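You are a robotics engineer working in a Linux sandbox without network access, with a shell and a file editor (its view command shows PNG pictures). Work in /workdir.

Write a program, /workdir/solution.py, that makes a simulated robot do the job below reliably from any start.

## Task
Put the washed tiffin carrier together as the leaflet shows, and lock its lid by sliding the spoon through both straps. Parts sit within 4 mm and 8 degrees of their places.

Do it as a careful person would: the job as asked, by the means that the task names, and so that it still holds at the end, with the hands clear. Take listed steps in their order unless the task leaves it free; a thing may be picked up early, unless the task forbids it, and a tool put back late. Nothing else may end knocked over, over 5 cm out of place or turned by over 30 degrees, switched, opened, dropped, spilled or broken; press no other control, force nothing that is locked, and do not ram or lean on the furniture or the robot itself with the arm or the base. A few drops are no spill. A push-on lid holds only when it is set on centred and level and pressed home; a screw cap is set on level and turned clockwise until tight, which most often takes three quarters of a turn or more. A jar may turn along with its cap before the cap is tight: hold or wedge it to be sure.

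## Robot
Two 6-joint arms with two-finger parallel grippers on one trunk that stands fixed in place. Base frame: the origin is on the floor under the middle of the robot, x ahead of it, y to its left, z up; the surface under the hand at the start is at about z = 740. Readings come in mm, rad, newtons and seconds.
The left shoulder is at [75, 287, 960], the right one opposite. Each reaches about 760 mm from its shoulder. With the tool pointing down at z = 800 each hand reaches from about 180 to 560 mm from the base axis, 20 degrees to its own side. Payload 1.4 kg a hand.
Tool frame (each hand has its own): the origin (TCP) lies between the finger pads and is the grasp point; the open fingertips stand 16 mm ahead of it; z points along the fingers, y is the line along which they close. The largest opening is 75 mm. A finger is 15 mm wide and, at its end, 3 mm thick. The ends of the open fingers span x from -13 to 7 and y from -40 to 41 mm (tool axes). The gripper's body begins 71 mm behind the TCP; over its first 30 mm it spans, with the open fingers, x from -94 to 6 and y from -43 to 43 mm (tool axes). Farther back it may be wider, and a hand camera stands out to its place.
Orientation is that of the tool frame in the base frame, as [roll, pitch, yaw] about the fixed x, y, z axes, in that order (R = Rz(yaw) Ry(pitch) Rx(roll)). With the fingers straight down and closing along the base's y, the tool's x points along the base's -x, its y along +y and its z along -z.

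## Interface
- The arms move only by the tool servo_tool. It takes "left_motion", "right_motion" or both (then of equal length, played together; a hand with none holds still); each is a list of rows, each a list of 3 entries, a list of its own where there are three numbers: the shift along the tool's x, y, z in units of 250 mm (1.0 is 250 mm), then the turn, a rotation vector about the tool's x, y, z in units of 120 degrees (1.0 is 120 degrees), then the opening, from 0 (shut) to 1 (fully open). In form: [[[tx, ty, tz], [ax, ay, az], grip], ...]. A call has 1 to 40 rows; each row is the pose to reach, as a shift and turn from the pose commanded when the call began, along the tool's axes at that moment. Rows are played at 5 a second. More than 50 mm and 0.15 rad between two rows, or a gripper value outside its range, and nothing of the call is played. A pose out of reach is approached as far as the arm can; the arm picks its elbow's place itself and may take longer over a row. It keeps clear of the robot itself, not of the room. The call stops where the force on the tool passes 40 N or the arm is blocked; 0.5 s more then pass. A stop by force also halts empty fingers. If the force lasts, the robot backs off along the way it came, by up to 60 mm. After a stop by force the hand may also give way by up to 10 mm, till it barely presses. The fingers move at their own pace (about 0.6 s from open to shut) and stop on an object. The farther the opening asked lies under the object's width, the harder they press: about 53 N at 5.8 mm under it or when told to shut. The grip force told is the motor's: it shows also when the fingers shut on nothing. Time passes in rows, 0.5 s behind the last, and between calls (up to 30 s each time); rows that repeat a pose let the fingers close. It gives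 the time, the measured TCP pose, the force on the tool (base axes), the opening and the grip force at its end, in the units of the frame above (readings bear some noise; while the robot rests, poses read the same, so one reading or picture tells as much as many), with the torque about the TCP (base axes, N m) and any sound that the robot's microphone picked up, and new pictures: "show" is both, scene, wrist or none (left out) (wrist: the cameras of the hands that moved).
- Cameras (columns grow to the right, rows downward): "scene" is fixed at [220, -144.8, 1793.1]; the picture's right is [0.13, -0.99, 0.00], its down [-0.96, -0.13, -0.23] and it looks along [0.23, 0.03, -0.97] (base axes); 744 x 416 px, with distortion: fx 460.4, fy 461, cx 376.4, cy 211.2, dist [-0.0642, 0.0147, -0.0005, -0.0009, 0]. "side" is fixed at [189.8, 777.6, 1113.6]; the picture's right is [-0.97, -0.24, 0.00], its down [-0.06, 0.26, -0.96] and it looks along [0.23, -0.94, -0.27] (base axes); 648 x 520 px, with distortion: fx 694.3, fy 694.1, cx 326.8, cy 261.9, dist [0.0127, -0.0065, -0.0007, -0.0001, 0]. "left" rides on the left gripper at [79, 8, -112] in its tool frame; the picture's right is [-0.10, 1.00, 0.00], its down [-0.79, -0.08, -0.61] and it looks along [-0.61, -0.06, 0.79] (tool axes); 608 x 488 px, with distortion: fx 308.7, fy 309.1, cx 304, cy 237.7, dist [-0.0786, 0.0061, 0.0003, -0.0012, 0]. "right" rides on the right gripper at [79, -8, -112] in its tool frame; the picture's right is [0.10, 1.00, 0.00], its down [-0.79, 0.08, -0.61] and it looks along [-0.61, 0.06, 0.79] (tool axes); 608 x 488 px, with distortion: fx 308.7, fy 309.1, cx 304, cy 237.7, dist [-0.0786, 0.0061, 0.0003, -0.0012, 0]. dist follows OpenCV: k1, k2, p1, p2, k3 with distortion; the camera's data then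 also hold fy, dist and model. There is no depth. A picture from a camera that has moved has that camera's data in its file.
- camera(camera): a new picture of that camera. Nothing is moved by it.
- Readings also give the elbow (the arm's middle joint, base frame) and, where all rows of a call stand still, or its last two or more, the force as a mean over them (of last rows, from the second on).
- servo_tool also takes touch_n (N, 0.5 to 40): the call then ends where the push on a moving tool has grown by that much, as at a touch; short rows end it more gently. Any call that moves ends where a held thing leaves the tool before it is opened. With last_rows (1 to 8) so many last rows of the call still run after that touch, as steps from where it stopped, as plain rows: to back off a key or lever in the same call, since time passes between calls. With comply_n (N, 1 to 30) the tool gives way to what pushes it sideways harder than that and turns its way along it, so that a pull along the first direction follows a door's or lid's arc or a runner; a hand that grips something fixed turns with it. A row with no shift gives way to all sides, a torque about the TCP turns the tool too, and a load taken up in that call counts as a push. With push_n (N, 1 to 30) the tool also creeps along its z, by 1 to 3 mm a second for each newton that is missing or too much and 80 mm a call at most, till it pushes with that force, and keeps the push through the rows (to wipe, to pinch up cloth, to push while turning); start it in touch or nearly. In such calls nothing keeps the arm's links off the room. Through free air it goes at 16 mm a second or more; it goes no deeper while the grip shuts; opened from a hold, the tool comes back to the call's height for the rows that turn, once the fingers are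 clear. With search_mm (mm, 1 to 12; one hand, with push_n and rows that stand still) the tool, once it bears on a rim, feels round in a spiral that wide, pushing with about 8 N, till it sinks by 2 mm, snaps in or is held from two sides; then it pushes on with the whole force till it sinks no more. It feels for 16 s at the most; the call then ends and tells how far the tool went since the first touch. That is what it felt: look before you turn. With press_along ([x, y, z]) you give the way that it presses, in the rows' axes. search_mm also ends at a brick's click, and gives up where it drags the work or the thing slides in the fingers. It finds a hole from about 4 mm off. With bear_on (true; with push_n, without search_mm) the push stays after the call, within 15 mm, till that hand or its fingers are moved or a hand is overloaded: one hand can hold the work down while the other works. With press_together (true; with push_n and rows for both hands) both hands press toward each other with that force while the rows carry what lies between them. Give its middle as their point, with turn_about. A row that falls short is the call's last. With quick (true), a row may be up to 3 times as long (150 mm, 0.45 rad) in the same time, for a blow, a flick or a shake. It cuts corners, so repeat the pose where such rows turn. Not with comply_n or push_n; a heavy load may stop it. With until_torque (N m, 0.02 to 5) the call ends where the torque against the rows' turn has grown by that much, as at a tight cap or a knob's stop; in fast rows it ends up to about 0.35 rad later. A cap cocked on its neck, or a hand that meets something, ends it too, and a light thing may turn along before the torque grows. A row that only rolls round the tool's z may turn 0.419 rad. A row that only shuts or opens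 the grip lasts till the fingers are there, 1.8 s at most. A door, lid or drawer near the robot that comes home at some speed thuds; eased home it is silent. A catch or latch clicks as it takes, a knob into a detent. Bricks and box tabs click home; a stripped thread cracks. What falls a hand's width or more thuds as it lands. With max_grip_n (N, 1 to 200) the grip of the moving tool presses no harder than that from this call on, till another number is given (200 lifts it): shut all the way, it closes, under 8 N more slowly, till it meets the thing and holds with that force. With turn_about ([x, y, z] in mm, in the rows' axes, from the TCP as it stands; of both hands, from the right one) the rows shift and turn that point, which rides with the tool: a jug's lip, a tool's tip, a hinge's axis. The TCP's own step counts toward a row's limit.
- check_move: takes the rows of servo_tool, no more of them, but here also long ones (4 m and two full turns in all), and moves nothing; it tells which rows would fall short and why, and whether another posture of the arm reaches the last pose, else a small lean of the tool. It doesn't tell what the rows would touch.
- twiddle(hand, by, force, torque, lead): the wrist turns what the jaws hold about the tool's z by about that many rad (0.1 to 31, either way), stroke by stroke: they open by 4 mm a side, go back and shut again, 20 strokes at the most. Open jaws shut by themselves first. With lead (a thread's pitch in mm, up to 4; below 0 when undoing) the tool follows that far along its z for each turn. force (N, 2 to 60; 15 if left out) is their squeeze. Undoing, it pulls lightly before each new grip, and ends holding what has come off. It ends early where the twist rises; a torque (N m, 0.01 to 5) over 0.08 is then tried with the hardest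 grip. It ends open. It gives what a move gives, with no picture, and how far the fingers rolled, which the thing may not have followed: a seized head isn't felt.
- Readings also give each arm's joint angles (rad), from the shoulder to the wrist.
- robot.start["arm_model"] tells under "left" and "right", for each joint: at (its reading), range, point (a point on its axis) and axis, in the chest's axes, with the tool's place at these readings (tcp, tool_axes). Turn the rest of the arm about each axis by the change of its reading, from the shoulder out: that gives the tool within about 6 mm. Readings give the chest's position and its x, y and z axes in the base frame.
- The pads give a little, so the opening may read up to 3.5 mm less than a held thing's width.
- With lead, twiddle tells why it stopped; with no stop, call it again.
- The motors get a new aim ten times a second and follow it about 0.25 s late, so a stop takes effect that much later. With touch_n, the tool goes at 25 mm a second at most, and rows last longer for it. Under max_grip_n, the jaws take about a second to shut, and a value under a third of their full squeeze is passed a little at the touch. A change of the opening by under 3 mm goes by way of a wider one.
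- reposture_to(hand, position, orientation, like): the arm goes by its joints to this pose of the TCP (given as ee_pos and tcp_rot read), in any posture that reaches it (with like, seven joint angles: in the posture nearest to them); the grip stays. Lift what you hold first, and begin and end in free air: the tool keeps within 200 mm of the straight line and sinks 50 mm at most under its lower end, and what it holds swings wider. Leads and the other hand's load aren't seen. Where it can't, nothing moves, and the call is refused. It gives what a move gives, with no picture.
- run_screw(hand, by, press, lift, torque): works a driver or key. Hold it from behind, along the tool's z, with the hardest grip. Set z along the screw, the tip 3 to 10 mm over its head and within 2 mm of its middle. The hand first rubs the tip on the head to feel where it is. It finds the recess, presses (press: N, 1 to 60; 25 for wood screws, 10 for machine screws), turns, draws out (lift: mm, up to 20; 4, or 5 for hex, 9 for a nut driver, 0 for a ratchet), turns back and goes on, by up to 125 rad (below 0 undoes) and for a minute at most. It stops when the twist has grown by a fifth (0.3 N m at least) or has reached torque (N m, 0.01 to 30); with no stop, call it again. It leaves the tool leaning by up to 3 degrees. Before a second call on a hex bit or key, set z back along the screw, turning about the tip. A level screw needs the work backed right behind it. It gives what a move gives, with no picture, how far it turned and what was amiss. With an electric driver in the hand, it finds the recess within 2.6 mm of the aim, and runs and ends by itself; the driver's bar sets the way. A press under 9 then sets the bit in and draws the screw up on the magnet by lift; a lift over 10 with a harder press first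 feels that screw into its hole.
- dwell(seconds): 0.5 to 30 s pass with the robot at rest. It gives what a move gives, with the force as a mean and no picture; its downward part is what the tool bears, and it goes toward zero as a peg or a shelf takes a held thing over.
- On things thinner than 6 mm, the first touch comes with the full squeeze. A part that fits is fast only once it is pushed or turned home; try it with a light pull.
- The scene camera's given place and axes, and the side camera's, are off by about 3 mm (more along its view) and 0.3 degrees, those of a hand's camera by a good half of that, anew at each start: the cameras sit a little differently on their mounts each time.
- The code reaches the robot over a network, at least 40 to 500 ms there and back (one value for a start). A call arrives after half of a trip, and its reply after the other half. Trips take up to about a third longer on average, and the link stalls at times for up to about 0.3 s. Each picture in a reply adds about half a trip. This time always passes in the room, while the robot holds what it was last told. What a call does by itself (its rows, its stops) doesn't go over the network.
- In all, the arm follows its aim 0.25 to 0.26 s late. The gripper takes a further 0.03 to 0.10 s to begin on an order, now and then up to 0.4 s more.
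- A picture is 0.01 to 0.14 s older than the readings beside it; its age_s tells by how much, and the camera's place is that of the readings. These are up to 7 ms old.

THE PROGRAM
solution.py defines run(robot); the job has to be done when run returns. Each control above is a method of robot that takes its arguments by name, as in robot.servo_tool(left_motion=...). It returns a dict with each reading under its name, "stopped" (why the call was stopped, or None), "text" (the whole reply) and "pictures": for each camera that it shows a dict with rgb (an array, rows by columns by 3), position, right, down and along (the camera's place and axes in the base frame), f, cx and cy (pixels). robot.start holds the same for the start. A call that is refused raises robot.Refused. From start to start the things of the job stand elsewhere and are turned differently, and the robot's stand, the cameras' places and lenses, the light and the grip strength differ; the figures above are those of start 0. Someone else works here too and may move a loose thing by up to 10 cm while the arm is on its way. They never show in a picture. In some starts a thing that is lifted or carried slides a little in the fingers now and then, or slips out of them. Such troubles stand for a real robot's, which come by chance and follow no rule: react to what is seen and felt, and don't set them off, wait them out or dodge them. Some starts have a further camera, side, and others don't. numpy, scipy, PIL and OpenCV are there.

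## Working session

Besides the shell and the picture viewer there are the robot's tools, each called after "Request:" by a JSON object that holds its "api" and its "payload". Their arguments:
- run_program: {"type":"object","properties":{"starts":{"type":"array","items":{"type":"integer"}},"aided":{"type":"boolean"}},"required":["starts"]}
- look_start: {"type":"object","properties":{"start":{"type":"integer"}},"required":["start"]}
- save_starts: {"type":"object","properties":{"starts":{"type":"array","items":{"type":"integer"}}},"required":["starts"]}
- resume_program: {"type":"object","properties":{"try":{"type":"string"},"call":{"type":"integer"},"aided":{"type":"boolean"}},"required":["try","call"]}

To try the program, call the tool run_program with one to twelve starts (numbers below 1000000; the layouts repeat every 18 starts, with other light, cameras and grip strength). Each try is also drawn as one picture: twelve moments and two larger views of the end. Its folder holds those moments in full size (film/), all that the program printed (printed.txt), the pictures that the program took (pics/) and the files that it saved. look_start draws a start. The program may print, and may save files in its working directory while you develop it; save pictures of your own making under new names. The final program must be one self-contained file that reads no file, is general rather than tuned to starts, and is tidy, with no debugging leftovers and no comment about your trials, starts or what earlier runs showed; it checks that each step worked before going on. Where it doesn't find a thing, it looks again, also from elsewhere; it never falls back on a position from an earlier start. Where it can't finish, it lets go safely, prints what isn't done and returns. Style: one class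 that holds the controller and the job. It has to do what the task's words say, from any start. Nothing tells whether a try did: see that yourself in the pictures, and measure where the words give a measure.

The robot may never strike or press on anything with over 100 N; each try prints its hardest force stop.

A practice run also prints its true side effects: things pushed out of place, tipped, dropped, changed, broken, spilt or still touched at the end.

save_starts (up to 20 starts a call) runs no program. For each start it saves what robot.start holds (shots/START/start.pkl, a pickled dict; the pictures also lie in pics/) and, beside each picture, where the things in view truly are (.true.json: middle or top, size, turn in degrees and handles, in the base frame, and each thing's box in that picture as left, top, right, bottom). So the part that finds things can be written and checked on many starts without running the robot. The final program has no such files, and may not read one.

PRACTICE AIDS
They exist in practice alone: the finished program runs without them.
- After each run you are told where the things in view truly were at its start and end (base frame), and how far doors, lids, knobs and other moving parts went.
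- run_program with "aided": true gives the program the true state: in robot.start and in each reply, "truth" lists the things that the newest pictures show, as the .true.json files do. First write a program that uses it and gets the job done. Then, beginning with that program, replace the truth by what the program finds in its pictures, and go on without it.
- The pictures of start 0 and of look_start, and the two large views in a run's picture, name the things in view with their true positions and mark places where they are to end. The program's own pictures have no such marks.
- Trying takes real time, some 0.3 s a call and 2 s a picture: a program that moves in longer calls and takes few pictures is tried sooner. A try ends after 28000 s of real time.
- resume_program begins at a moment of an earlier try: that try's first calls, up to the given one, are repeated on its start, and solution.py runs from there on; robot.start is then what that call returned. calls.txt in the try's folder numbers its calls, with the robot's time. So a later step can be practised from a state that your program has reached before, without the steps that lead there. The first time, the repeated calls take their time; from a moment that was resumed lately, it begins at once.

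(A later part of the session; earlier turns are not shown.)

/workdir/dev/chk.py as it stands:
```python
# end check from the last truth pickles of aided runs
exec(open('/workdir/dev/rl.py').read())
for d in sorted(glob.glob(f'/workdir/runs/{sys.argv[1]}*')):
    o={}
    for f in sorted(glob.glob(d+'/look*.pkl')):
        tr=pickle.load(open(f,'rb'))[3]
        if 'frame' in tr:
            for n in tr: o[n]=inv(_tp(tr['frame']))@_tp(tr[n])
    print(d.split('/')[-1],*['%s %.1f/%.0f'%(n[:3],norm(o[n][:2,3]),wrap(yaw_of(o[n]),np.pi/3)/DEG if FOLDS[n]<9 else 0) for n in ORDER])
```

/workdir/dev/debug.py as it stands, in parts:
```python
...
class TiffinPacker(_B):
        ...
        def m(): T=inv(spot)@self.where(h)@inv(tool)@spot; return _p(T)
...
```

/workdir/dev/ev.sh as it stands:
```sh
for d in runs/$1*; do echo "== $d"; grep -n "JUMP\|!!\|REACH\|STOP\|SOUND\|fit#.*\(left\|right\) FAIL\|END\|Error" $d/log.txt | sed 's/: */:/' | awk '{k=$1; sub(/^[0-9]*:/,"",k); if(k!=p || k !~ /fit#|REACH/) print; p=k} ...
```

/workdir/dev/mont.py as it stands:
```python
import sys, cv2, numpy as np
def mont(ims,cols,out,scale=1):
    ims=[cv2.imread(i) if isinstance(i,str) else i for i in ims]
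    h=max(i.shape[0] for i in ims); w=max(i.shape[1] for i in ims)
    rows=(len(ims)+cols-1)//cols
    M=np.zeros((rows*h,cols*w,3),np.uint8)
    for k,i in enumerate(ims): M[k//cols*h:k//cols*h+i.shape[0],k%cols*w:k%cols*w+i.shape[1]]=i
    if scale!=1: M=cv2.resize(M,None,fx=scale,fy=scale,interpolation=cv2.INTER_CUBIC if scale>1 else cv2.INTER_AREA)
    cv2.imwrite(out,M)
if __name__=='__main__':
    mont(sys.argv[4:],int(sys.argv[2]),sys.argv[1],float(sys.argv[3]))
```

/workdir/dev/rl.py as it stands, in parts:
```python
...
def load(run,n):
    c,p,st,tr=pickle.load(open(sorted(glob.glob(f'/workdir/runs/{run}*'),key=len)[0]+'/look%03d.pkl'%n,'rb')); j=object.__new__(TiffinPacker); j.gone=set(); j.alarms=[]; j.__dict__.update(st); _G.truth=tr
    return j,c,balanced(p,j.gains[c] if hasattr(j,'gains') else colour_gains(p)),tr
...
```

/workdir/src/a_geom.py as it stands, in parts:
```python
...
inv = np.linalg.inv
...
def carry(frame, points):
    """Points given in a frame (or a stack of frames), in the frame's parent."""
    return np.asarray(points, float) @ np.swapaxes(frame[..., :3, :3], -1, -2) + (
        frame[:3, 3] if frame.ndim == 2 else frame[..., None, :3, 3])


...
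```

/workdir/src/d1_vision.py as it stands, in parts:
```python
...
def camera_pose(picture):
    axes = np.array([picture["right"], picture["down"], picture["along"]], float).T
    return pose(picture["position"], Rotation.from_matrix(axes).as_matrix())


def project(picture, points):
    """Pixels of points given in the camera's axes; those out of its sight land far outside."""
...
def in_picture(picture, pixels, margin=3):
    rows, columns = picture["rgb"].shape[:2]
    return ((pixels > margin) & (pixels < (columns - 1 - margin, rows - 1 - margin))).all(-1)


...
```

Request:
{"api": "run_program", "payload": {"starts": [312,313,314,315,316,317,318,319,320,321,322,323], "aided": true}}

```text
start 312: the program ran to its end; ended at 766 s after 384 calls; force stops 0; side effects: none; picture: runs/049_start312/film.png
truly, at the start (base frame, mm): tiffin frame middle [533.0, -137.0, 820.0], turned -95.0 degrees; green tin middle [328.0, -411.0, 763.0], turned -174.0 degrees; yellow tin middle [497.0, 85.0, 763.0], turned 87.0 degrees; red tin middle [327.0, 118.0, 763.0], turned -110.0 degrees; rice rack middle [387.0, -85.0, 755.0], turned -88.0 degrees; divider middle [394.0, -244.0, 755.0], turned -41.0 degrees; sauce cup middle [552.0, -268.0, 754.0], turned -43.0 degrees; tiffin lid middle [523.0, -388.0, 762.0], turned 7.0 degrees; long spoon middle [287.0, -148.0, 757.0], turned -93.0 degrees; spoon rest middle [287.0, -145.0, 748.0], turned -93.0 degrees; thumb nut middle [306.0, 280.0, 748.0], turned -90.0 degrees; new washer middle [391.0, 275.0, 759.0], turned -90.0 degrees; knurled headgear middle [476.0, 265.0, 778.0], turned -90.0 degrees
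truly, at the end (base frame, mm): tiffin frame middle [418.0, -36.0, 820.0], turned -90.0 degrees; green tin middle [419.0, -35.0, 767.0], turned -89.0 degrees; yellow tin middle [418.0, -35.0, 809.0], turned 90.0 degrees; red tin middle [417.0, -36.0, 851.0], turned -90.0 degrees; rice rack middle [418.0, -35.0, 766.0], turned -28.0 degrees; divider middle [419.0, -47.0, 808.0], turned -90.0 degrees; sauce cup middle [418.0, -37.0, 849.0], turned 46.0 degrees; tiffin lid middle [417.0, -38.0, 890.0], turned 90.0 degrees; long spoon middle [418.0, -57.0, 881.0], turned -90.0 degrees; spoon rest middle [287.0, -145.0, 748.0], turned -93.0 degrees; cross handle middle [311.0, 525.0, 746.0], turned -75.0 degrees; thumb nut middle [306.0, 280.0, 748.0], turned -90.0 degrees; scrap tray middle [441.0, 565.0, 753.0], turned -88.0 degrees

start 313: the program ran to its end; ended at 701 s after 355 calls; force stops 0; side effects: none; picture: runs/049_start313/film.png
truly, at the start (base frame, mm): tiffin frame middle [542.0, -80.0, 820.0], turned -91.0 degrees; green tin middle [338.0, -406.0, 763.0], turned 143.0 degrees; yellow tin middle [500.0, 149.0, 763.0], turned -96.0 degrees; red tin middle [335.0, 141.0, 763.0], turned 122.0 degrees; rice rack middle [420.0, -128.0, 755.0], turned -90.0 degrees; divider middle [359.0, -249.0, 755.0], turned -91.0 degrees; sauce cup middle [509.0, -244.0, 754.0], turned -124.0 degrees; tiffin lid middle [539.0, -381.0, 762.0], turned -6.0 degrees; long spoon middle [269.0, -119.0, 757.0], turned -95.0 degrees; spoon rest middle [269.0, -116.0, 748.0], turned -95.0 degrees; thumb nut middle [306.0, 280.0, 748.0], turned -90.0 degrees; new washer middle [391.0, 275.0, 759.0], turned -90.0 degrees; knurled headgear middle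 [476.0, 265.0, 778.0], turned -90.0 degrees
truly, at the end (base frame, mm): tiffin frame middle [421.0, 3.0, 820.0], turned -90.0 degrees; green tin middle [421.0, 4.0, 767.0], turned -90.0 degrees; yellow tin middle [421.0, 4.0, 809.0], turned -90.0 degrees; red tin middle [421.0, 3.0, 851.0], turned 90.0 degrees; rice rack middle [421.0, 3.0, 766.0], turned -88.0 degrees; divider middle [422.0, -9.0, 808.0], turned -90.0 degrees; sauce cup middle [421.0, 2.0, 849.0], turned -171.0 degrees; tiffin lid middle [420.0, 3.0, 890.0], turned 90.0 degrees; long spoon middle [421.0, -17.0, 881.0], turned -90.0 degrees; spoon rest middle [269.0, -116.0, 748.0], turned -95.0 degrees; cross handle middle [311.0, 525.0, 746.0], turned -75.0 degrees; thumb nut middle [306.0, 280.0, 748.0], turned -90.0 degrees; scrap tray middle [441.0, 565.0, 753.0], turned -88.0 degrees

start 314: the program ran to its end; ended at 821 s after 384 calls; force stops 0; side effects: none; picture: runs/049_start314/film.png
truly, at the start (base frame, mm): tiffin frame middle [567.0, -133.0, 820.0], turned -84.0 degrees; green tin middle [359.0, -391.0, 763.0], turned -154.0 degrees; yellow tin middle [559.0, 84.0, 763.0], turned 76.0 degrees; red tin middle [391.0, 138.0, 763.0], turned 113.0 degrees; rice rack middle [421.0, -101.0, 755.0], turned -91.0 degrees; divider middle [417.0, -238.0, 755.0], turned -36.0 degrees; sauce cup middle [539.0, -304.0, 754.0], turned 130.0 degrees; tiffin lid middle [737.0, -349.0, 762.0], turned -8.0 degrees; long spoon middle [312.0, -132.0, 757.0], turned -92.0 degrees; spoon rest middle [312.0, -129.0, 748.0], turned -92.0 degrees; thumb nut middle [356.0, 280.0, 748.0], turned -90.0 degrees; new washer middle [441.0, 275.0, 759.0], turned -90.0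 degrees; knurled headgear middle [526.0, 265.0, 778.0], turned -90.0 degrees
truly, at the end (base frame, mm): tiffin frame middle [429.0, -24.0, 820.0], turned -90.0 degrees; green tin middle [428.0, -23.0, 767.0], turned -90.0 degrees; yellow tin middle [429.0, -24.0, 809.0], turned 90.0 degrees; red tin middle [429.0, -23.0, 851.0], turned 90.0 degrees; rice rack middle [427.0, -22.0, 766.0], turned -178.0 degrees; divider middle [429.0, -35.0, 808.0], turned -90.0 degrees; sauce cup middle [428.0, -24.0, 849.0], turned 113.0 degrees; tiffin lid middle [429.0, -23.0, 890.0], turned 90.0 degrees; long spoon middle [429.0, -45.0, 881.0], turned -90.0 degrees; spoon rest middle [312.0, -129.0, 748.0], turned -92.0 degrees; cross handle middle [361.0, 525.0, 746.0], turned -75.0 degrees; thumb nut middle [356.0, 280.0, 748.0], turned -90.0 degrees

start 315: the program ran to its end; ended at 814 s after 385 calls; force stops 0; side effects: none; picture: runs/049_start315/film.png
truly, at the start (base frame, mm): tiffin frame middle [625.0, -170.0, 820.0], turned 135.0 degrees; green tin middle [442.0, -325.0, 763.0], turned -56.0 degrees; yellow tin middle [581.0, 205.0, 763.0], turned -85.0 degrees; red tin middle [407.0, 175.0, 763.0], turned -123.0 degrees; rice rack middle [466.0, -29.0, 755.0], turned -89.0 degrees; divider middle [600.0, 50.0, 755.0], turned 75.0 degrees; sauce cup middle [451.0, -172.0, 754.0], turned -122.0 degrees; tiffin lid middle [626.0, -329.0, 762.0], turned 4.0 degrees; long spoon middle [370.0, -87.0, 757.0], turned -96.0 degrees; spoon rest middle [371.0, -84.0, 748.0], turned -96.0 degrees; thumb nut middle [406.0, 330.0, 748.0], turned -90.0 degrees; cross handle middle [411.0, 575.0, 746.0], turned -75.0 degrees; new washer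 middle [491.0, 325.0, 759.0], turned -90.0 degrees; knurled headgear middle [576.0, 315.0, 778.0], turned -90.0 degrees; scrap tray middle [541.0, 615.0, 753.0], turned -88.0 degrees; bell cover middle [646.0, 400.0, 760.0], turned -90.0 degrees
truly, at the end (base frame, mm): tiffin frame middle [464.0, -2.0, 820.0], turned 91.0 degrees; green tin middle [463.0, -2.0, 767.0], turned 91.0 degrees; yellow tin middle [465.0, -3.0, 809.0], turned -89.0 degrees; red tin middle [464.0, -3.0, 851.0], turned 90.0 degrees; rice rack middle [463.0, -3.0, 766.0], turned -177.0 degrees; divider middle [455.0, 4.0, 808.0], turned 150.0 degrees; sauce cup middle [465.0, -4.0, 849.0], turned 147.0 degrees; tiffin lid middle [464.0, -2.0, 890.0], turned 90.0 degrees; long spoon middle [465.0, -24.0, 881.0], turned -89.0 degrees; spoon rest middle [371.0, -84.0, 748.0], turned -96.0 degrees; cross handle middle [411.0, 575.0, 746.0], turned -75.0 degrees; thumb nut middle [406.0, 330.0, 748.0], turned -90.0 degrees

start 316: the program ran to its end; ended at 892 s after 406 calls; force stops 0; side effects: none; picture: runs/049_start316/film.png
truly, at the start (base frame, mm): tiffin frame middle [526.0, 59.0, 820.0], turned 168.0 degrees; green tin middle [298.0, -299.0, 763.0], turned -18.0 degrees; yellow tin middle [481.0, 264.0, 763.0], turned -179.0 degrees; red tin middle [296.0, 205.0, 763.0], turned -131.0 degrees; rice rack middle [373.0, 16.0, 755.0], turned -85.0 degrees; divider middle [374.0, -153.0, 755.0], turned -10.0 degrees; sauce cup middle [525.0, -128.0, 754.0], turned -118.0 degrees; tiffin lid middle [512.0, -319.0, 762.0], turned 163.0 degrees; long spoon middle [271.0, -48.0, 757.0], turned -91.0 degrees; new washer middle [391.0, 375.0, 759.0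], turned -90.0 degrees; thumb nut middle [306.0, 380.0, 748.0], turned -90.0 degrees; knurled headgear middle [476.0, 365.0, 778.0], turned -90.0 degrees; spoon rest middle [271.0, -45.0, 748.0], turned -91.0 degrees; bell cover middle [546.0, 450.0, 760.0], turned -90.0 degrees
truly, at the end (base frame, mm): tiffin frame middle [426.0, -22.0, 820.0], turned -91.0 degrees; green tin middle [424.0, -23.0, 767.0], turned 89.0 degrees; yellow tin middle [425.0, -23.0, 809.0], turned 90.0 degrees; red tin middle [425.0, -22.0, 851.0], turned 89.0 degrees; rice rack middle [425.0, -24.0, 766.0], turned -144.0 degrees; divider middle [425.0, -34.0, 808.0], turned -91.0 degrees; sauce cup middle [425.0, -21.0, 849.0], turned -177.0 degrees; tiffin lid middle [426.0, -22.0, 890.0], turned 90.0 degrees; long spoon middle [425.0, -44.0, 881.0], turned -90.0 degrees; spoon rest middle [271.0, -45.0, 748.0], turned -91.0 degrees; thumb nut middle [306.0, 380.0, 748.0], turned -90.0 degrees; cross handle middle [311.0, 625.0, 746.0], turned -75.0 degrees; new washer middle [391.0, 375.0, 759.0], turned -90.0 degrees

start 317: the program ran to its end; ended at 745 s after 378 calls; force stops 0; side effects: none; picture: runs/049_start317/film.png
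truly, at the start (base frame, mm): tiffin frame middle [533.0, 20.0, 820.0], turned 153.0 degrees; green tin middle [335.0, -244.0, 763.0], turned -3.0 degrees; yellow tin middle [519.0, 207.0, 763.0], turned -6.0 degrees; red tin middle [321.0, 196.0, 763.0], turned -65.0 degrees; rice rack middle [369.0, 28.0, 755.0], turned -89.0 degrees; divider middle [379.0, -92.0, 755.0], turned 171.0 degrees; sauce cup middle [576.0, -173.0, 754.0], turned 62.0 degrees; tiffin lid middle [536.0, -300.0, 762.0], turned 1.0 degrees; long spoon middle [269.0, -46.0, 757.0], turned -90.0 degrees; spoon rest middle [269.0, -43.0, 748.0], turned -90.0 degrees; thumb nut middle [306.0, 380.0, 748.0], turned -90.0 degrees; new washer middle [391.0, 375.0, 759.0], turned -90.0 degrees; knurled headgear middle [476.0, 365.0, 778.0], turned -90.0 degrees; bell cover middle [546.0, 450.0, 760.0], turned -90.0 degrees
truly, at the end (base frame, mm): tiffin frame middle [495.0, -15.0, 820.0], turned 90.0 degrees; green tin middle [494.0, -16.0, 767.0], turned 90.0 degrees; yellow tin middle [495.0, -16.0, 809.0], turned -90.0 degrees; red tin middle [494.0, -16.0, 851.0], turned -90.0 degrees; rice rack middle [494.0, -15.0, 766.0], turned -179.0 degrees; divider middle [484.0, -10.0, 808.0], turned 150.0 degrees; sauce cup middle [494.0, -15.0, 849.0], turned 75.0 degrees; tiffin lid middle [496.0, -16.0, 890.0], turned -90.0 degrees; long spoon middle [495.0, -36.0, 881.0], turned -90.0 degrees; spoon rest middle [269.0, -43.0, 748.0], turned -90.0 degrees; thumb nut middle [306.0, 380.0, 748.0], turned -90.0 degrees; cross handle middle [311.0, 625.0, 746.0], turned -75.0 degrees; new washer middle [391.0, 375.0, 759.0], turned -90.0 degrees

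start 318: the program ran to its end; ended at 650 s after 353 calls; force stops 0; side effects: none; picture: runs/049_start318/film.png
truly, at the start (base frame, mm): tiffin frame middle [521.0, -59.0, 820.0], turned -106.0 degrees; green tin middle [330.0, -340.0, 763.0], turned -33.0 degrees; yellow tin middle [503.0, 173.0, 763.0], turned 90.0 degrees; red tin middle [331.0, 177.0, 763.0], turned -72.0 degrees; rice rack middle [384.0, 7.0, 755.0], turned -89.0 degrees; divider middle [378.0, -165.0, 755.0], turned 80.0 degrees; sauce cup middle [527.0, -182.0, 754.0], turned 157.0 degrees; tiffin lid middle [531.0, -305.0, 762.0], turned -8.0 degrees; long spoon middle [288.0, -37.0, 757.0], turned -88.0 degrees; spoon rest middle [288.0, -34.0, 748.0], turned -88.0 degrees; thumb nut middle [306.0, 330.0, 748.0], turned -90.0 degrees; new washer middle [391.0, 325.0, 759.0], turned -90.0 degrees; knurled headgear middle [476.0, 315.0, 778.0], turned -90.0 degrees; bell cover middle [546.0, 400.0, 760.0], turned -90.0 degrees
truly, at the end (base frame, mm): tiffin frame middle [521.0, -58.0, 820.0], turned -106.0 degrees; green tin middle [520.0, -58.0, 767.0], turned 74.0 degrees; yellow tin middle [521.0, -58.0, 809.0], turned 75.0 degrees; red tin middle [521.0, -58.0, 851.0], turned -106.0 degrees; rice rack middle [520.0, -57.0, 766.0], turned 171.0 degrees; divider middle [533.0, -54.0, 808.0], turned 15.0 degrees; sauce cup middle [522.0, -59.0, 849.0], turned 77.0 degrees; tiffin lid middle [522.0, -58.0, 890.0], turned -106.0 degrees; long spoon middle [516.0, -78.0, 881.0], turned -106.0 degrees; spoon rest middle [288.0, -34.0, 748.0], turned -88.0 degrees; cross handle middle [311.0, 575.0, 746.0], turned -75.0 degrees; thumb nut middle [306.0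, 330.0, 748.0], turned -90.0 degrees; new washer middle [391.0, 325.0, 759.0], turned -90.0 degrees; scrap tray middle [441.0, 615.0, 753.0], turned -88.0 degrees
Trying again: the fingers have missed the rack.

start 319: the program ran to its end; ended at 983 s after 500 calls; force stops 0; side effects: none; picture: runs/049_start319/film.png
truly, at the start (base frame, mm): tiffin frame middle [596.0, 137.0, 820.0], turned 165.0 degrees; green tin middle [395.0, -188.0, 763.0], turned -11.0 degrees; yellow tin middle [570.0, 301.0, 763.0], turned 175.0 degrees; red tin middle [406.0, 343.0, 763.0], turned -97.0 degrees; rice rack middle [447.0, 91.0, 755.0], turned -81.0 degrees; divider middle [439.0, -47.0, 755.0], turned -24.0 degrees; sauce cup middle [545.0, -23.0, 754.0], turned 100.0 degrees; tiffin lid middle [593.0, -193.0, 762.0], turned 9.0 degrees; long spoon middle [314.0, 72.0, 757.0], turned -88.0 degrees; spoon rest middle [314.0, 75.0, 748.0], turned -88.0 degrees; thumb nut middle [356.0, 480.0, 748.0], turned -90.0 degrees; new washer middle [441.0, 475.0, 759.0], turned -90.0 degrees; knurled headgear middle [526.0, 465.0, 778.0], turned -90.0 degrees
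truly, at the end (base frame, mm): tiffin frame middle [454.0, -39.0, 820.0], turned 90.0 degrees; green tin middle [453.0, -37.0, 767.0], turned 90.0 degrees; yellow tin middle [454.0, -39.0, 809.0], turned 91.0 degrees; red tin middle [454.0, -38.0, 851.0], turned 91.0 degrees; rice rack middle [455.0, -37.0, 766.0], turned -38.0 degrees; divider middle [453.0, -50.0, 808.0], turned -91.0 degrees; sauce cup middle [452.0, -38.0, 849.0], turned 61.0 degrees; tiffin lid middle [455.0, -40.0, 890.0], turned 90.0 degrees; long spoon middle [455.0, -60.0, 881.0], turned -90.0 degrees; thumb nut middle [356.0, 480.0, 748.0], turned -90.0 degrees; spoon rest middle [314.0, 75.0, 748.0], turned -88.0 degrees; new washer middle [441.0, 475.0, 759.0], turned -90.0 degrees; cross handle middle [361.0, 725.0, 746.0], turned -75.0 degrees
Trying again: the left hand did not get there: stopped in row 16 (left hand): the held thing left the tool; the commanded pose is now the measured one.
Trying again: the cup is not where it was.

start 320: the program ran to its end; ended at 754 s after 387 calls; force stops 0; side effects: none; picture: runs/049_start320/film.png
truly, at the start (base frame, mm): tiffin frame middle [593.0, -138.0, 820.0], turned 73.0 degrees; green tin middle [373.0, -311.0, 763.0], turned 9.0 degrees; yellow tin middle [572.0, 172.0, 763.0], turned -24.0 degrees; red tin middle [382.0, 185.0, 763.0], turned -113.0 degrees; rice rack middle [426.0, 0.0, 755.0], turned -104.0 degrees; divider middle [444.0, -148.0, 755.0], turned 179.0 degrees; sauce cup middle [620.0, 25.0, 754.0], turned -23.0 degrees; tiffin lid middle [564.0, -324.0, 762.0], turned 22.0 degrees; long spoon middle [316.0, -120.0, 757.0], turned -92.0 degrees; spoon rest middle [317.0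, -117.0, 748.0], turned -92.0 degrees; cross handle middle [361.0, 575.0, 746.0], turned -75.0 degrees; thumb nut middle [356.0, 330.0, 748.0], turned -90.0 degrees; new washer middle [441.0, 325.0, 759.0], turned -90.0 degrees; scrap tray middle [491.0, 615.0, 753.0], turned -88.0 degrees; knurled headgear middle [526.0, 315.0, 778.0], turned -90.0 degrees; bell cover middle [596.0, 400.0, 760.0], turned -90.0 degrees
truly, at the end (base frame, mm): tiffin frame middle [418.0, -18.0, 820.0], turned 87.0 degrees; green tin middle [418.0, -18.0, 767.0], turned 87.0 degrees; yellow tin middle [418.0, -18.0, 809.0], turned -93.0 degrees; red tin middle [418.0, -19.0, 851.0], turned -93.0 degrees; rice rack middle [418.0, -19.0, 766.0], turned 159.0 degrees; divider middle [409.0, -10.0, 808.0], turned 148.0 degrees; sauce cup middle [420.0, -19.0, 849.0], turned -12.0 degrees; tiffin lid middle [418.0, -18.0, 890.0], turned 87.0 degrees; long spoon middle [417.0, -40.0, 881.0], turned -93.0 degrees; spoon rest middle [317.0, -117.0, 748.0], turned -92.0 degrees; cross handle middle [361.0, 575.0, 746.0], turned -75.0 degrees; thumb nut middle [356.0, 330.0, 748.0], turned -90.0 degrees

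start 321: the program ran to its end; ended at 838 s after 382 calls; force stops 0; side effects: none; picture: runs/049_start321/film.png
truly, at the start (base frame, mm): tiffin frame middle [538.0, -106.0, 820.0], turned -97.0 degrees; green tin middle [340.0, -338.0, 763.0], turned -7.0 degrees; yellow tin middle [520.0, 81.0, 763.0], turned 2.0 degrees; red tin middle [342.0, 183.0, 763.0], turned -58.0 degrees; rice rack middle [368.0, -57.0, 755.0], turned -90.0 degrees; divider middle [413.0, -190.0, 755.0], turned -21.0 degrees; sauce cup middle [520.0, -223.0, 754.0], turned -96.0 degrees; tiffin lid middle [514.0, -326.0, 762.0], turned 2.0 degrees; long spoon middle [284.0, -101.0, 757.0], turned -90.0 degrees; spoon rest middle [284.0, -98.0, 748.0], turned -90.0 degrees; thumb nut middle [306.0, 330.0, 748.0], turned -90.0 degrees; new washer middle [391.0, 325.0, 759.0], turned -90.0 degrees; knurled headgear middle [476.0, 315.0, 778.0], turned -90.0 degrees; tiffin leaflet middle [710.0, -85.0, 873.0], turned -90.0 degrees
truly, at the end (base frame, mm): tiffin frame middle [426.0, -20.0, 820.0], turned -89.0 degrees; green tin middle [427.0, -20.0, 767.0], turned 91.0 degrees; yellow tin middle [427.0, -21.0, 809.0], turned -89.0 degrees; red tin middle [426.0, -20.0, 851.0], turned -89.0 degrees; rice rack middle [426.0, -20.0, 766.0], turned 180.0 degrees; divider middle [436.0, -14.0, 808.0], turned 31.0 degrees; sauce cup middle [426.0, -20.0, 849.0], turned 170.0 degrees; tiffin lid middle [426.0, -21.0, 890.0], turned -89.0 degrees; long spoon middle [426.0, -42.0, 881.0], turned -89.0 degrees; spoon rest middle [284.0, -98.0, 748.0], turned -90.0 degrees; thumb nut middle [306.0, 330.0, 748.0], turned -90.0 degrees; new washer middle [391.0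, 325.0, 759.0], turned -90.0 degrees

start 322: the program ran to its end; ended at 765 s after 379 calls; force stops 0; side effects: none; picture: runs/049_start322/film.png
truly, at the start (base frame, mm): tiffin frame middle [539.0, -25.0, 820.0], turned -155.0 degrees; green tin middle [315.0, -289.0, 763.0], turned 2.0 degrees; yellow tin middle [516.0, 203.0, 763.0], turned 171.0 degrees; red tin middle [324.0, 177.0, 763.0], turned 29.0 degrees; rice rack middle [378.0, 17.0, 755.0], turned -81.0 degrees; divider middle [362.0, -152.0, 755.0], turned 171.0 degrees; sauce cup middle [468.0, -169.0, 754.0], turned -104.0 degrees; tiffin lid middle [524.0, -286.0, 762.0], turned 7.0 degrees; long spoon middle [275.0, -47.0, 757.0], turned -88.0 degrees; spoon rest middle [275.0, -44.0, 748.0], turned -88.0 degrees; thumb nut middle [306.0, 380.0, 748.0], turned -90.0 degrees; new washer middle [391.0, 375.0, 759.0], turned -90.0 degrees; knurled headgear middle [476.0, 365.0, 778.0], turned -90.0 degrees
truly, at the end (base frame, mm): tiffin frame middle [420.0, -16.0, 820.0], turned -90.0 degrees; green tin middle [420.0, -17.0, 767.0], turned 89.0 degrees; yellow tin middle [419.0, -16.0, 809.0], turned 90.0 degrees; red tin middle [419.0, -15.0, 851.0], turned -90.0 degrees; rice rack middle [419.0, -17.0, 766.0], turned -177.0 degrees; divider middle [420.0, -28.0, 808.0], turned -89.0 degrees; sauce cup middle [419.0, -15.0, 849.0], turned -94.0 degrees; tiffin lid middle [419.0, -15.0, 890.0], turned -90.0 degrees; long spoon middle [420.0, -38.0, 881.0], turned -90.0 degrees; spoon rest middle [275.0, -44.0, 748.0], turned -88.0 degrees; thumb nut middle [306.0, 380.0, 748.0], turned -90.0 degrees; cross handle middle [311.0, 625.0, 746.0], turned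 -75.0 degrees; new washer middle [391.0, 375.0, 759.0], turned -90.0 degrees

start 323: the program ran to its end; ended at 842 s after 387 calls; force stops 0; side effects: none; picture: runs/049_start323/film.png
truly, at the start (base frame, mm): tiffin frame middle [536.0, -49.0, 820.0], turned -3.0 degrees; green tin middle [321.0, -362.0, 763.0], turned -43.0 degrees; yellow tin middle [541.0, 125.0, 763.0], turned 82.0 degrees; red tin middle [346.0, 188.0, 763.0], turned 131.0 degrees; rice rack middle [396.0, -4.0, 755.0], turned -89.0 degrees; divider middle [376.0, -181.0, 755.0], turned 82.0 degrees; sauce cup middle [532.0, -145.0, 754.0], turned -92.0 degrees; tiffin lid middle [523.0, -327.0, 762.0], turned 1.0 degrees; long spoon middle [273.0, -34.0, 757.0], turned -89.0 degrees; spoon rest middle [273.0, -30.0, 748.0], turned -89.0 degrees; thumb nut middle [306.0, 330.0, 748.0], turned -90.0 degrees; new washer middle [391.0, 325.0, 759.0], turned -90.0 degrees; knurled headgear middle [476.0, 315.0, 778.0], turned -90.0 degrees; bell cover middle [546.0, 400.0, 760.0], turned -90.0 degrees
truly, at the end (base frame, mm): tiffin frame middle [422.0, -16.0, 820.0], turned -90.0 degrees; green tin middle [422.0, -17.0, 767.0], turned 90.0 degrees; yellow tin middle [422.0, -16.0, 809.0], turned 91.0 degrees; red tin middle [422.0, -16.0, 851.0], turned 90.0 degrees; rice rack middle [423.0, -15.0, 766.0], turned -175.0 degrees; divider middle [432.0, -10.0, 808.0], turned 30.0 degrees; sauce cup middle [422.0, -15.0, 849.0], turned 178.0 degrees; tiffin lid middle [424.0, -16.0, 890.0], turned -90.0 degrees; long spoon middle [423.0, -37.0, 881.0], turned -90.0 degrees; spoon rest middle [273.0, -30.0, 748.0], turned -89.0 degrees; cross handle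 middle [311.0, 575.0, 746.0], turned -75.0 degrees; thumb nut middle [306.0, 330.0, 748.0], turned -90.0 degrees; new washer middle [391.0, 325.0, 759.0], turned -90.0 degrees
```

```bash
cd /workdir; python3 dev/chk.py 049; bash dev/ev.sh 049 110 | grep -v "END.*'spoon'\]"
```

```text
049_start312 gre 1.4/1 rac 1.0/0 yel 1.0/0 div 1.2/0 red 1.0/0 cup 1.0/0 lid 2.2/0 spo 0.0/0
049_start313 gre 1.0/0 rac 0.0/0 yel 1.0/0 div 1.0/0 red 0.0/0 cup 1.0/0 lid 1.0/0 spo 1.0/0
049_start314 gre 1.4/0 rac 2.8/0 yel 0.0/0 div 0.7/0 red 1.0/0 cup 1.0/0 lid 1.0/0 spo 0.0/0
049_start315 gre 1.0/0 rac 1.4/0 yel 1.4/-0 div 1.1/-1 red 1.0/-1 cup 2.2/0 lid 0.0/-1 spo 1.2/-0
049_start316 gre 2.2/0 rac 2.2/0 yel 1.4/1 div 0.9/0 red 1.0/0 cup 1.4/0 lid 0.0/1 spo 1.4/1
049_start317 gre 1.4/0 rac 1.0/0 yel 1.0/-0 div 1.2/0 red 1.4/-0 cup 1.0/0 lid 1.4/-0 spo 0.0/-0
049_start318 gre 1.0/0 rac 1.4/0 yel 0.0/1 div 1.2/1 red 0.0/0 cup 1.4/0 lid 1.0/0 spo 0.8/0
049_start319 gre 2.2/0 rac 2.2/0 yel 0.0/1 div 1.1/-1 red 1.0/1 cup 2.2/0 lid 1.4/0 spo 1.0/-0
049_start320 gre 0.0/0 rac 1.0/0 yel 0.0/-0 div 2.0/1 red 1.0/-0 cup 2.2/0 lid 0.0/0 spo 1.0/-0
049_start321 gre 1.0/0 rac 0.0/0 yel 1.4/0 div 0.0/-0 red 0.0/0 cup 0.0/0 lid 1.0/0 spo 1.1/0
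049_start322 gre 1.0/-1 rac 1.4/0 yel 1.0/0 div 0.4/1 red 1.4/0 cup 1.4/0 lid 1.4/0 spo 1.0/0
049_start323 gre 1.0/0 rac 1.4/0 yel 0.0/1 div 0.2/-0 red 0.0/0 cup 1.0/0 lid 2.0/0 spo 1.0/0
== runs/049_start312
48:JUMP frame [533.0, -137.0, 820.0] -95.0 -> [517.0, -74.0, 820.0] -103.0 0
49:fit#10 right FAIL fra?137/11/11
== runs/049_start313
== runs/049_start314
118:JUMP yellow [559.0, 84.0, 763.0] 76.0 -> [582.0, 16.0, 763.0] 73.0 0
119:fit#35 left FAIL yel?115/12/23 lid?83/46/54
== runs/049_start315
== runs/049_start316
62:JUMP green [298.0, -299.0, 763.0] -18.0 -> [374.0, -280.0, 763.0] -10.0 0
63:fit#18 right FAIL gre?102/9/11 lid?57/49/8
== runs/049_start317
291:fit#81 right FAIL fra?83/38/37 spo?73/21/23
304:fit#83 right FAIL spo?32/10/11
== runs/049_start318
61:!! the fingers have missed the rack
65:JUMP rack [384.0, 7.0, 755.0] -89.0 -> [373.0, -49.0, 755.0] -86.0 0
== runs/049_start319
71:STOP at [499.5 -13.9 795.5][0.6 0.3 -72.9]
72:!! the left hand did not get there: stopped in row 16 (left hand): the held thing left the tool; the comman
121:JUMP cup [322.0, -106.0, 754.0] 101.0 -> [367.0, -83.0, 754.0] 100.0 0
170:!! the cup is not where it was
261:fit#74 right FAIL 
== runs/049_start320
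== runs/049_start321
== runs/049_start322
== runs/049_start323
49:fit#14 right FAIL fra?98/39/32
```

```bash
cd /workdir && cat > /tmp/lf.py <<'E'
exec(open('/workdir/dev/rl.py').read())
ims=[]
for s in range(300,318):
    d=glob.glob(f'/workdir/runs/04[89]_start{s}')[0]; best=None
    for f in sorted(glob.glob(d+'/look*.pkl')):
        c,p,st,tr=pickle.load(open(f,'rb'))
        if c=='scene': continue
        if best is None: pass
        # leaflet stands about 300 mm behind the middle of the parts
        E=inv(camera_pose(p)); 
        if 'mid' not in globals() or mid[0]!=s:
            t0=pickle.load(open(d+'/look000.pkl','rb'))[3]; m=np.mean([t0[n]['centre'] for n in t0],0); mid=(s,np.array([m[0]+300,m[1],860]))
        q=carry(E,mid[1]+np.array([[0,-130,-110],[0,130,-110],[0,130,110],[0,-130,110]])); px=project(p,q)
        if (q[:,2]>50).all() and in_picture(p,px,-25).all():
            a=cv2.contourArea(px.astype(np.float32))
            if best is None or a>best[0]: best=(a,p,px)
    if best:
        a,p,px=best; H=cv2.getPerspectiveTransform(px.astype(np.float32),np.float32([[230,215],[40,215],[40,45],[230,45]]))
        ims.append(cv2.warpPerspective(p['rgb'][:,:,::-1].copy(),H,(270,250)))
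print(len(ims)); mont(ims,6,'/workdir/v/a.png')
E
python3 /tmp/lf.py
```

```text
18
```

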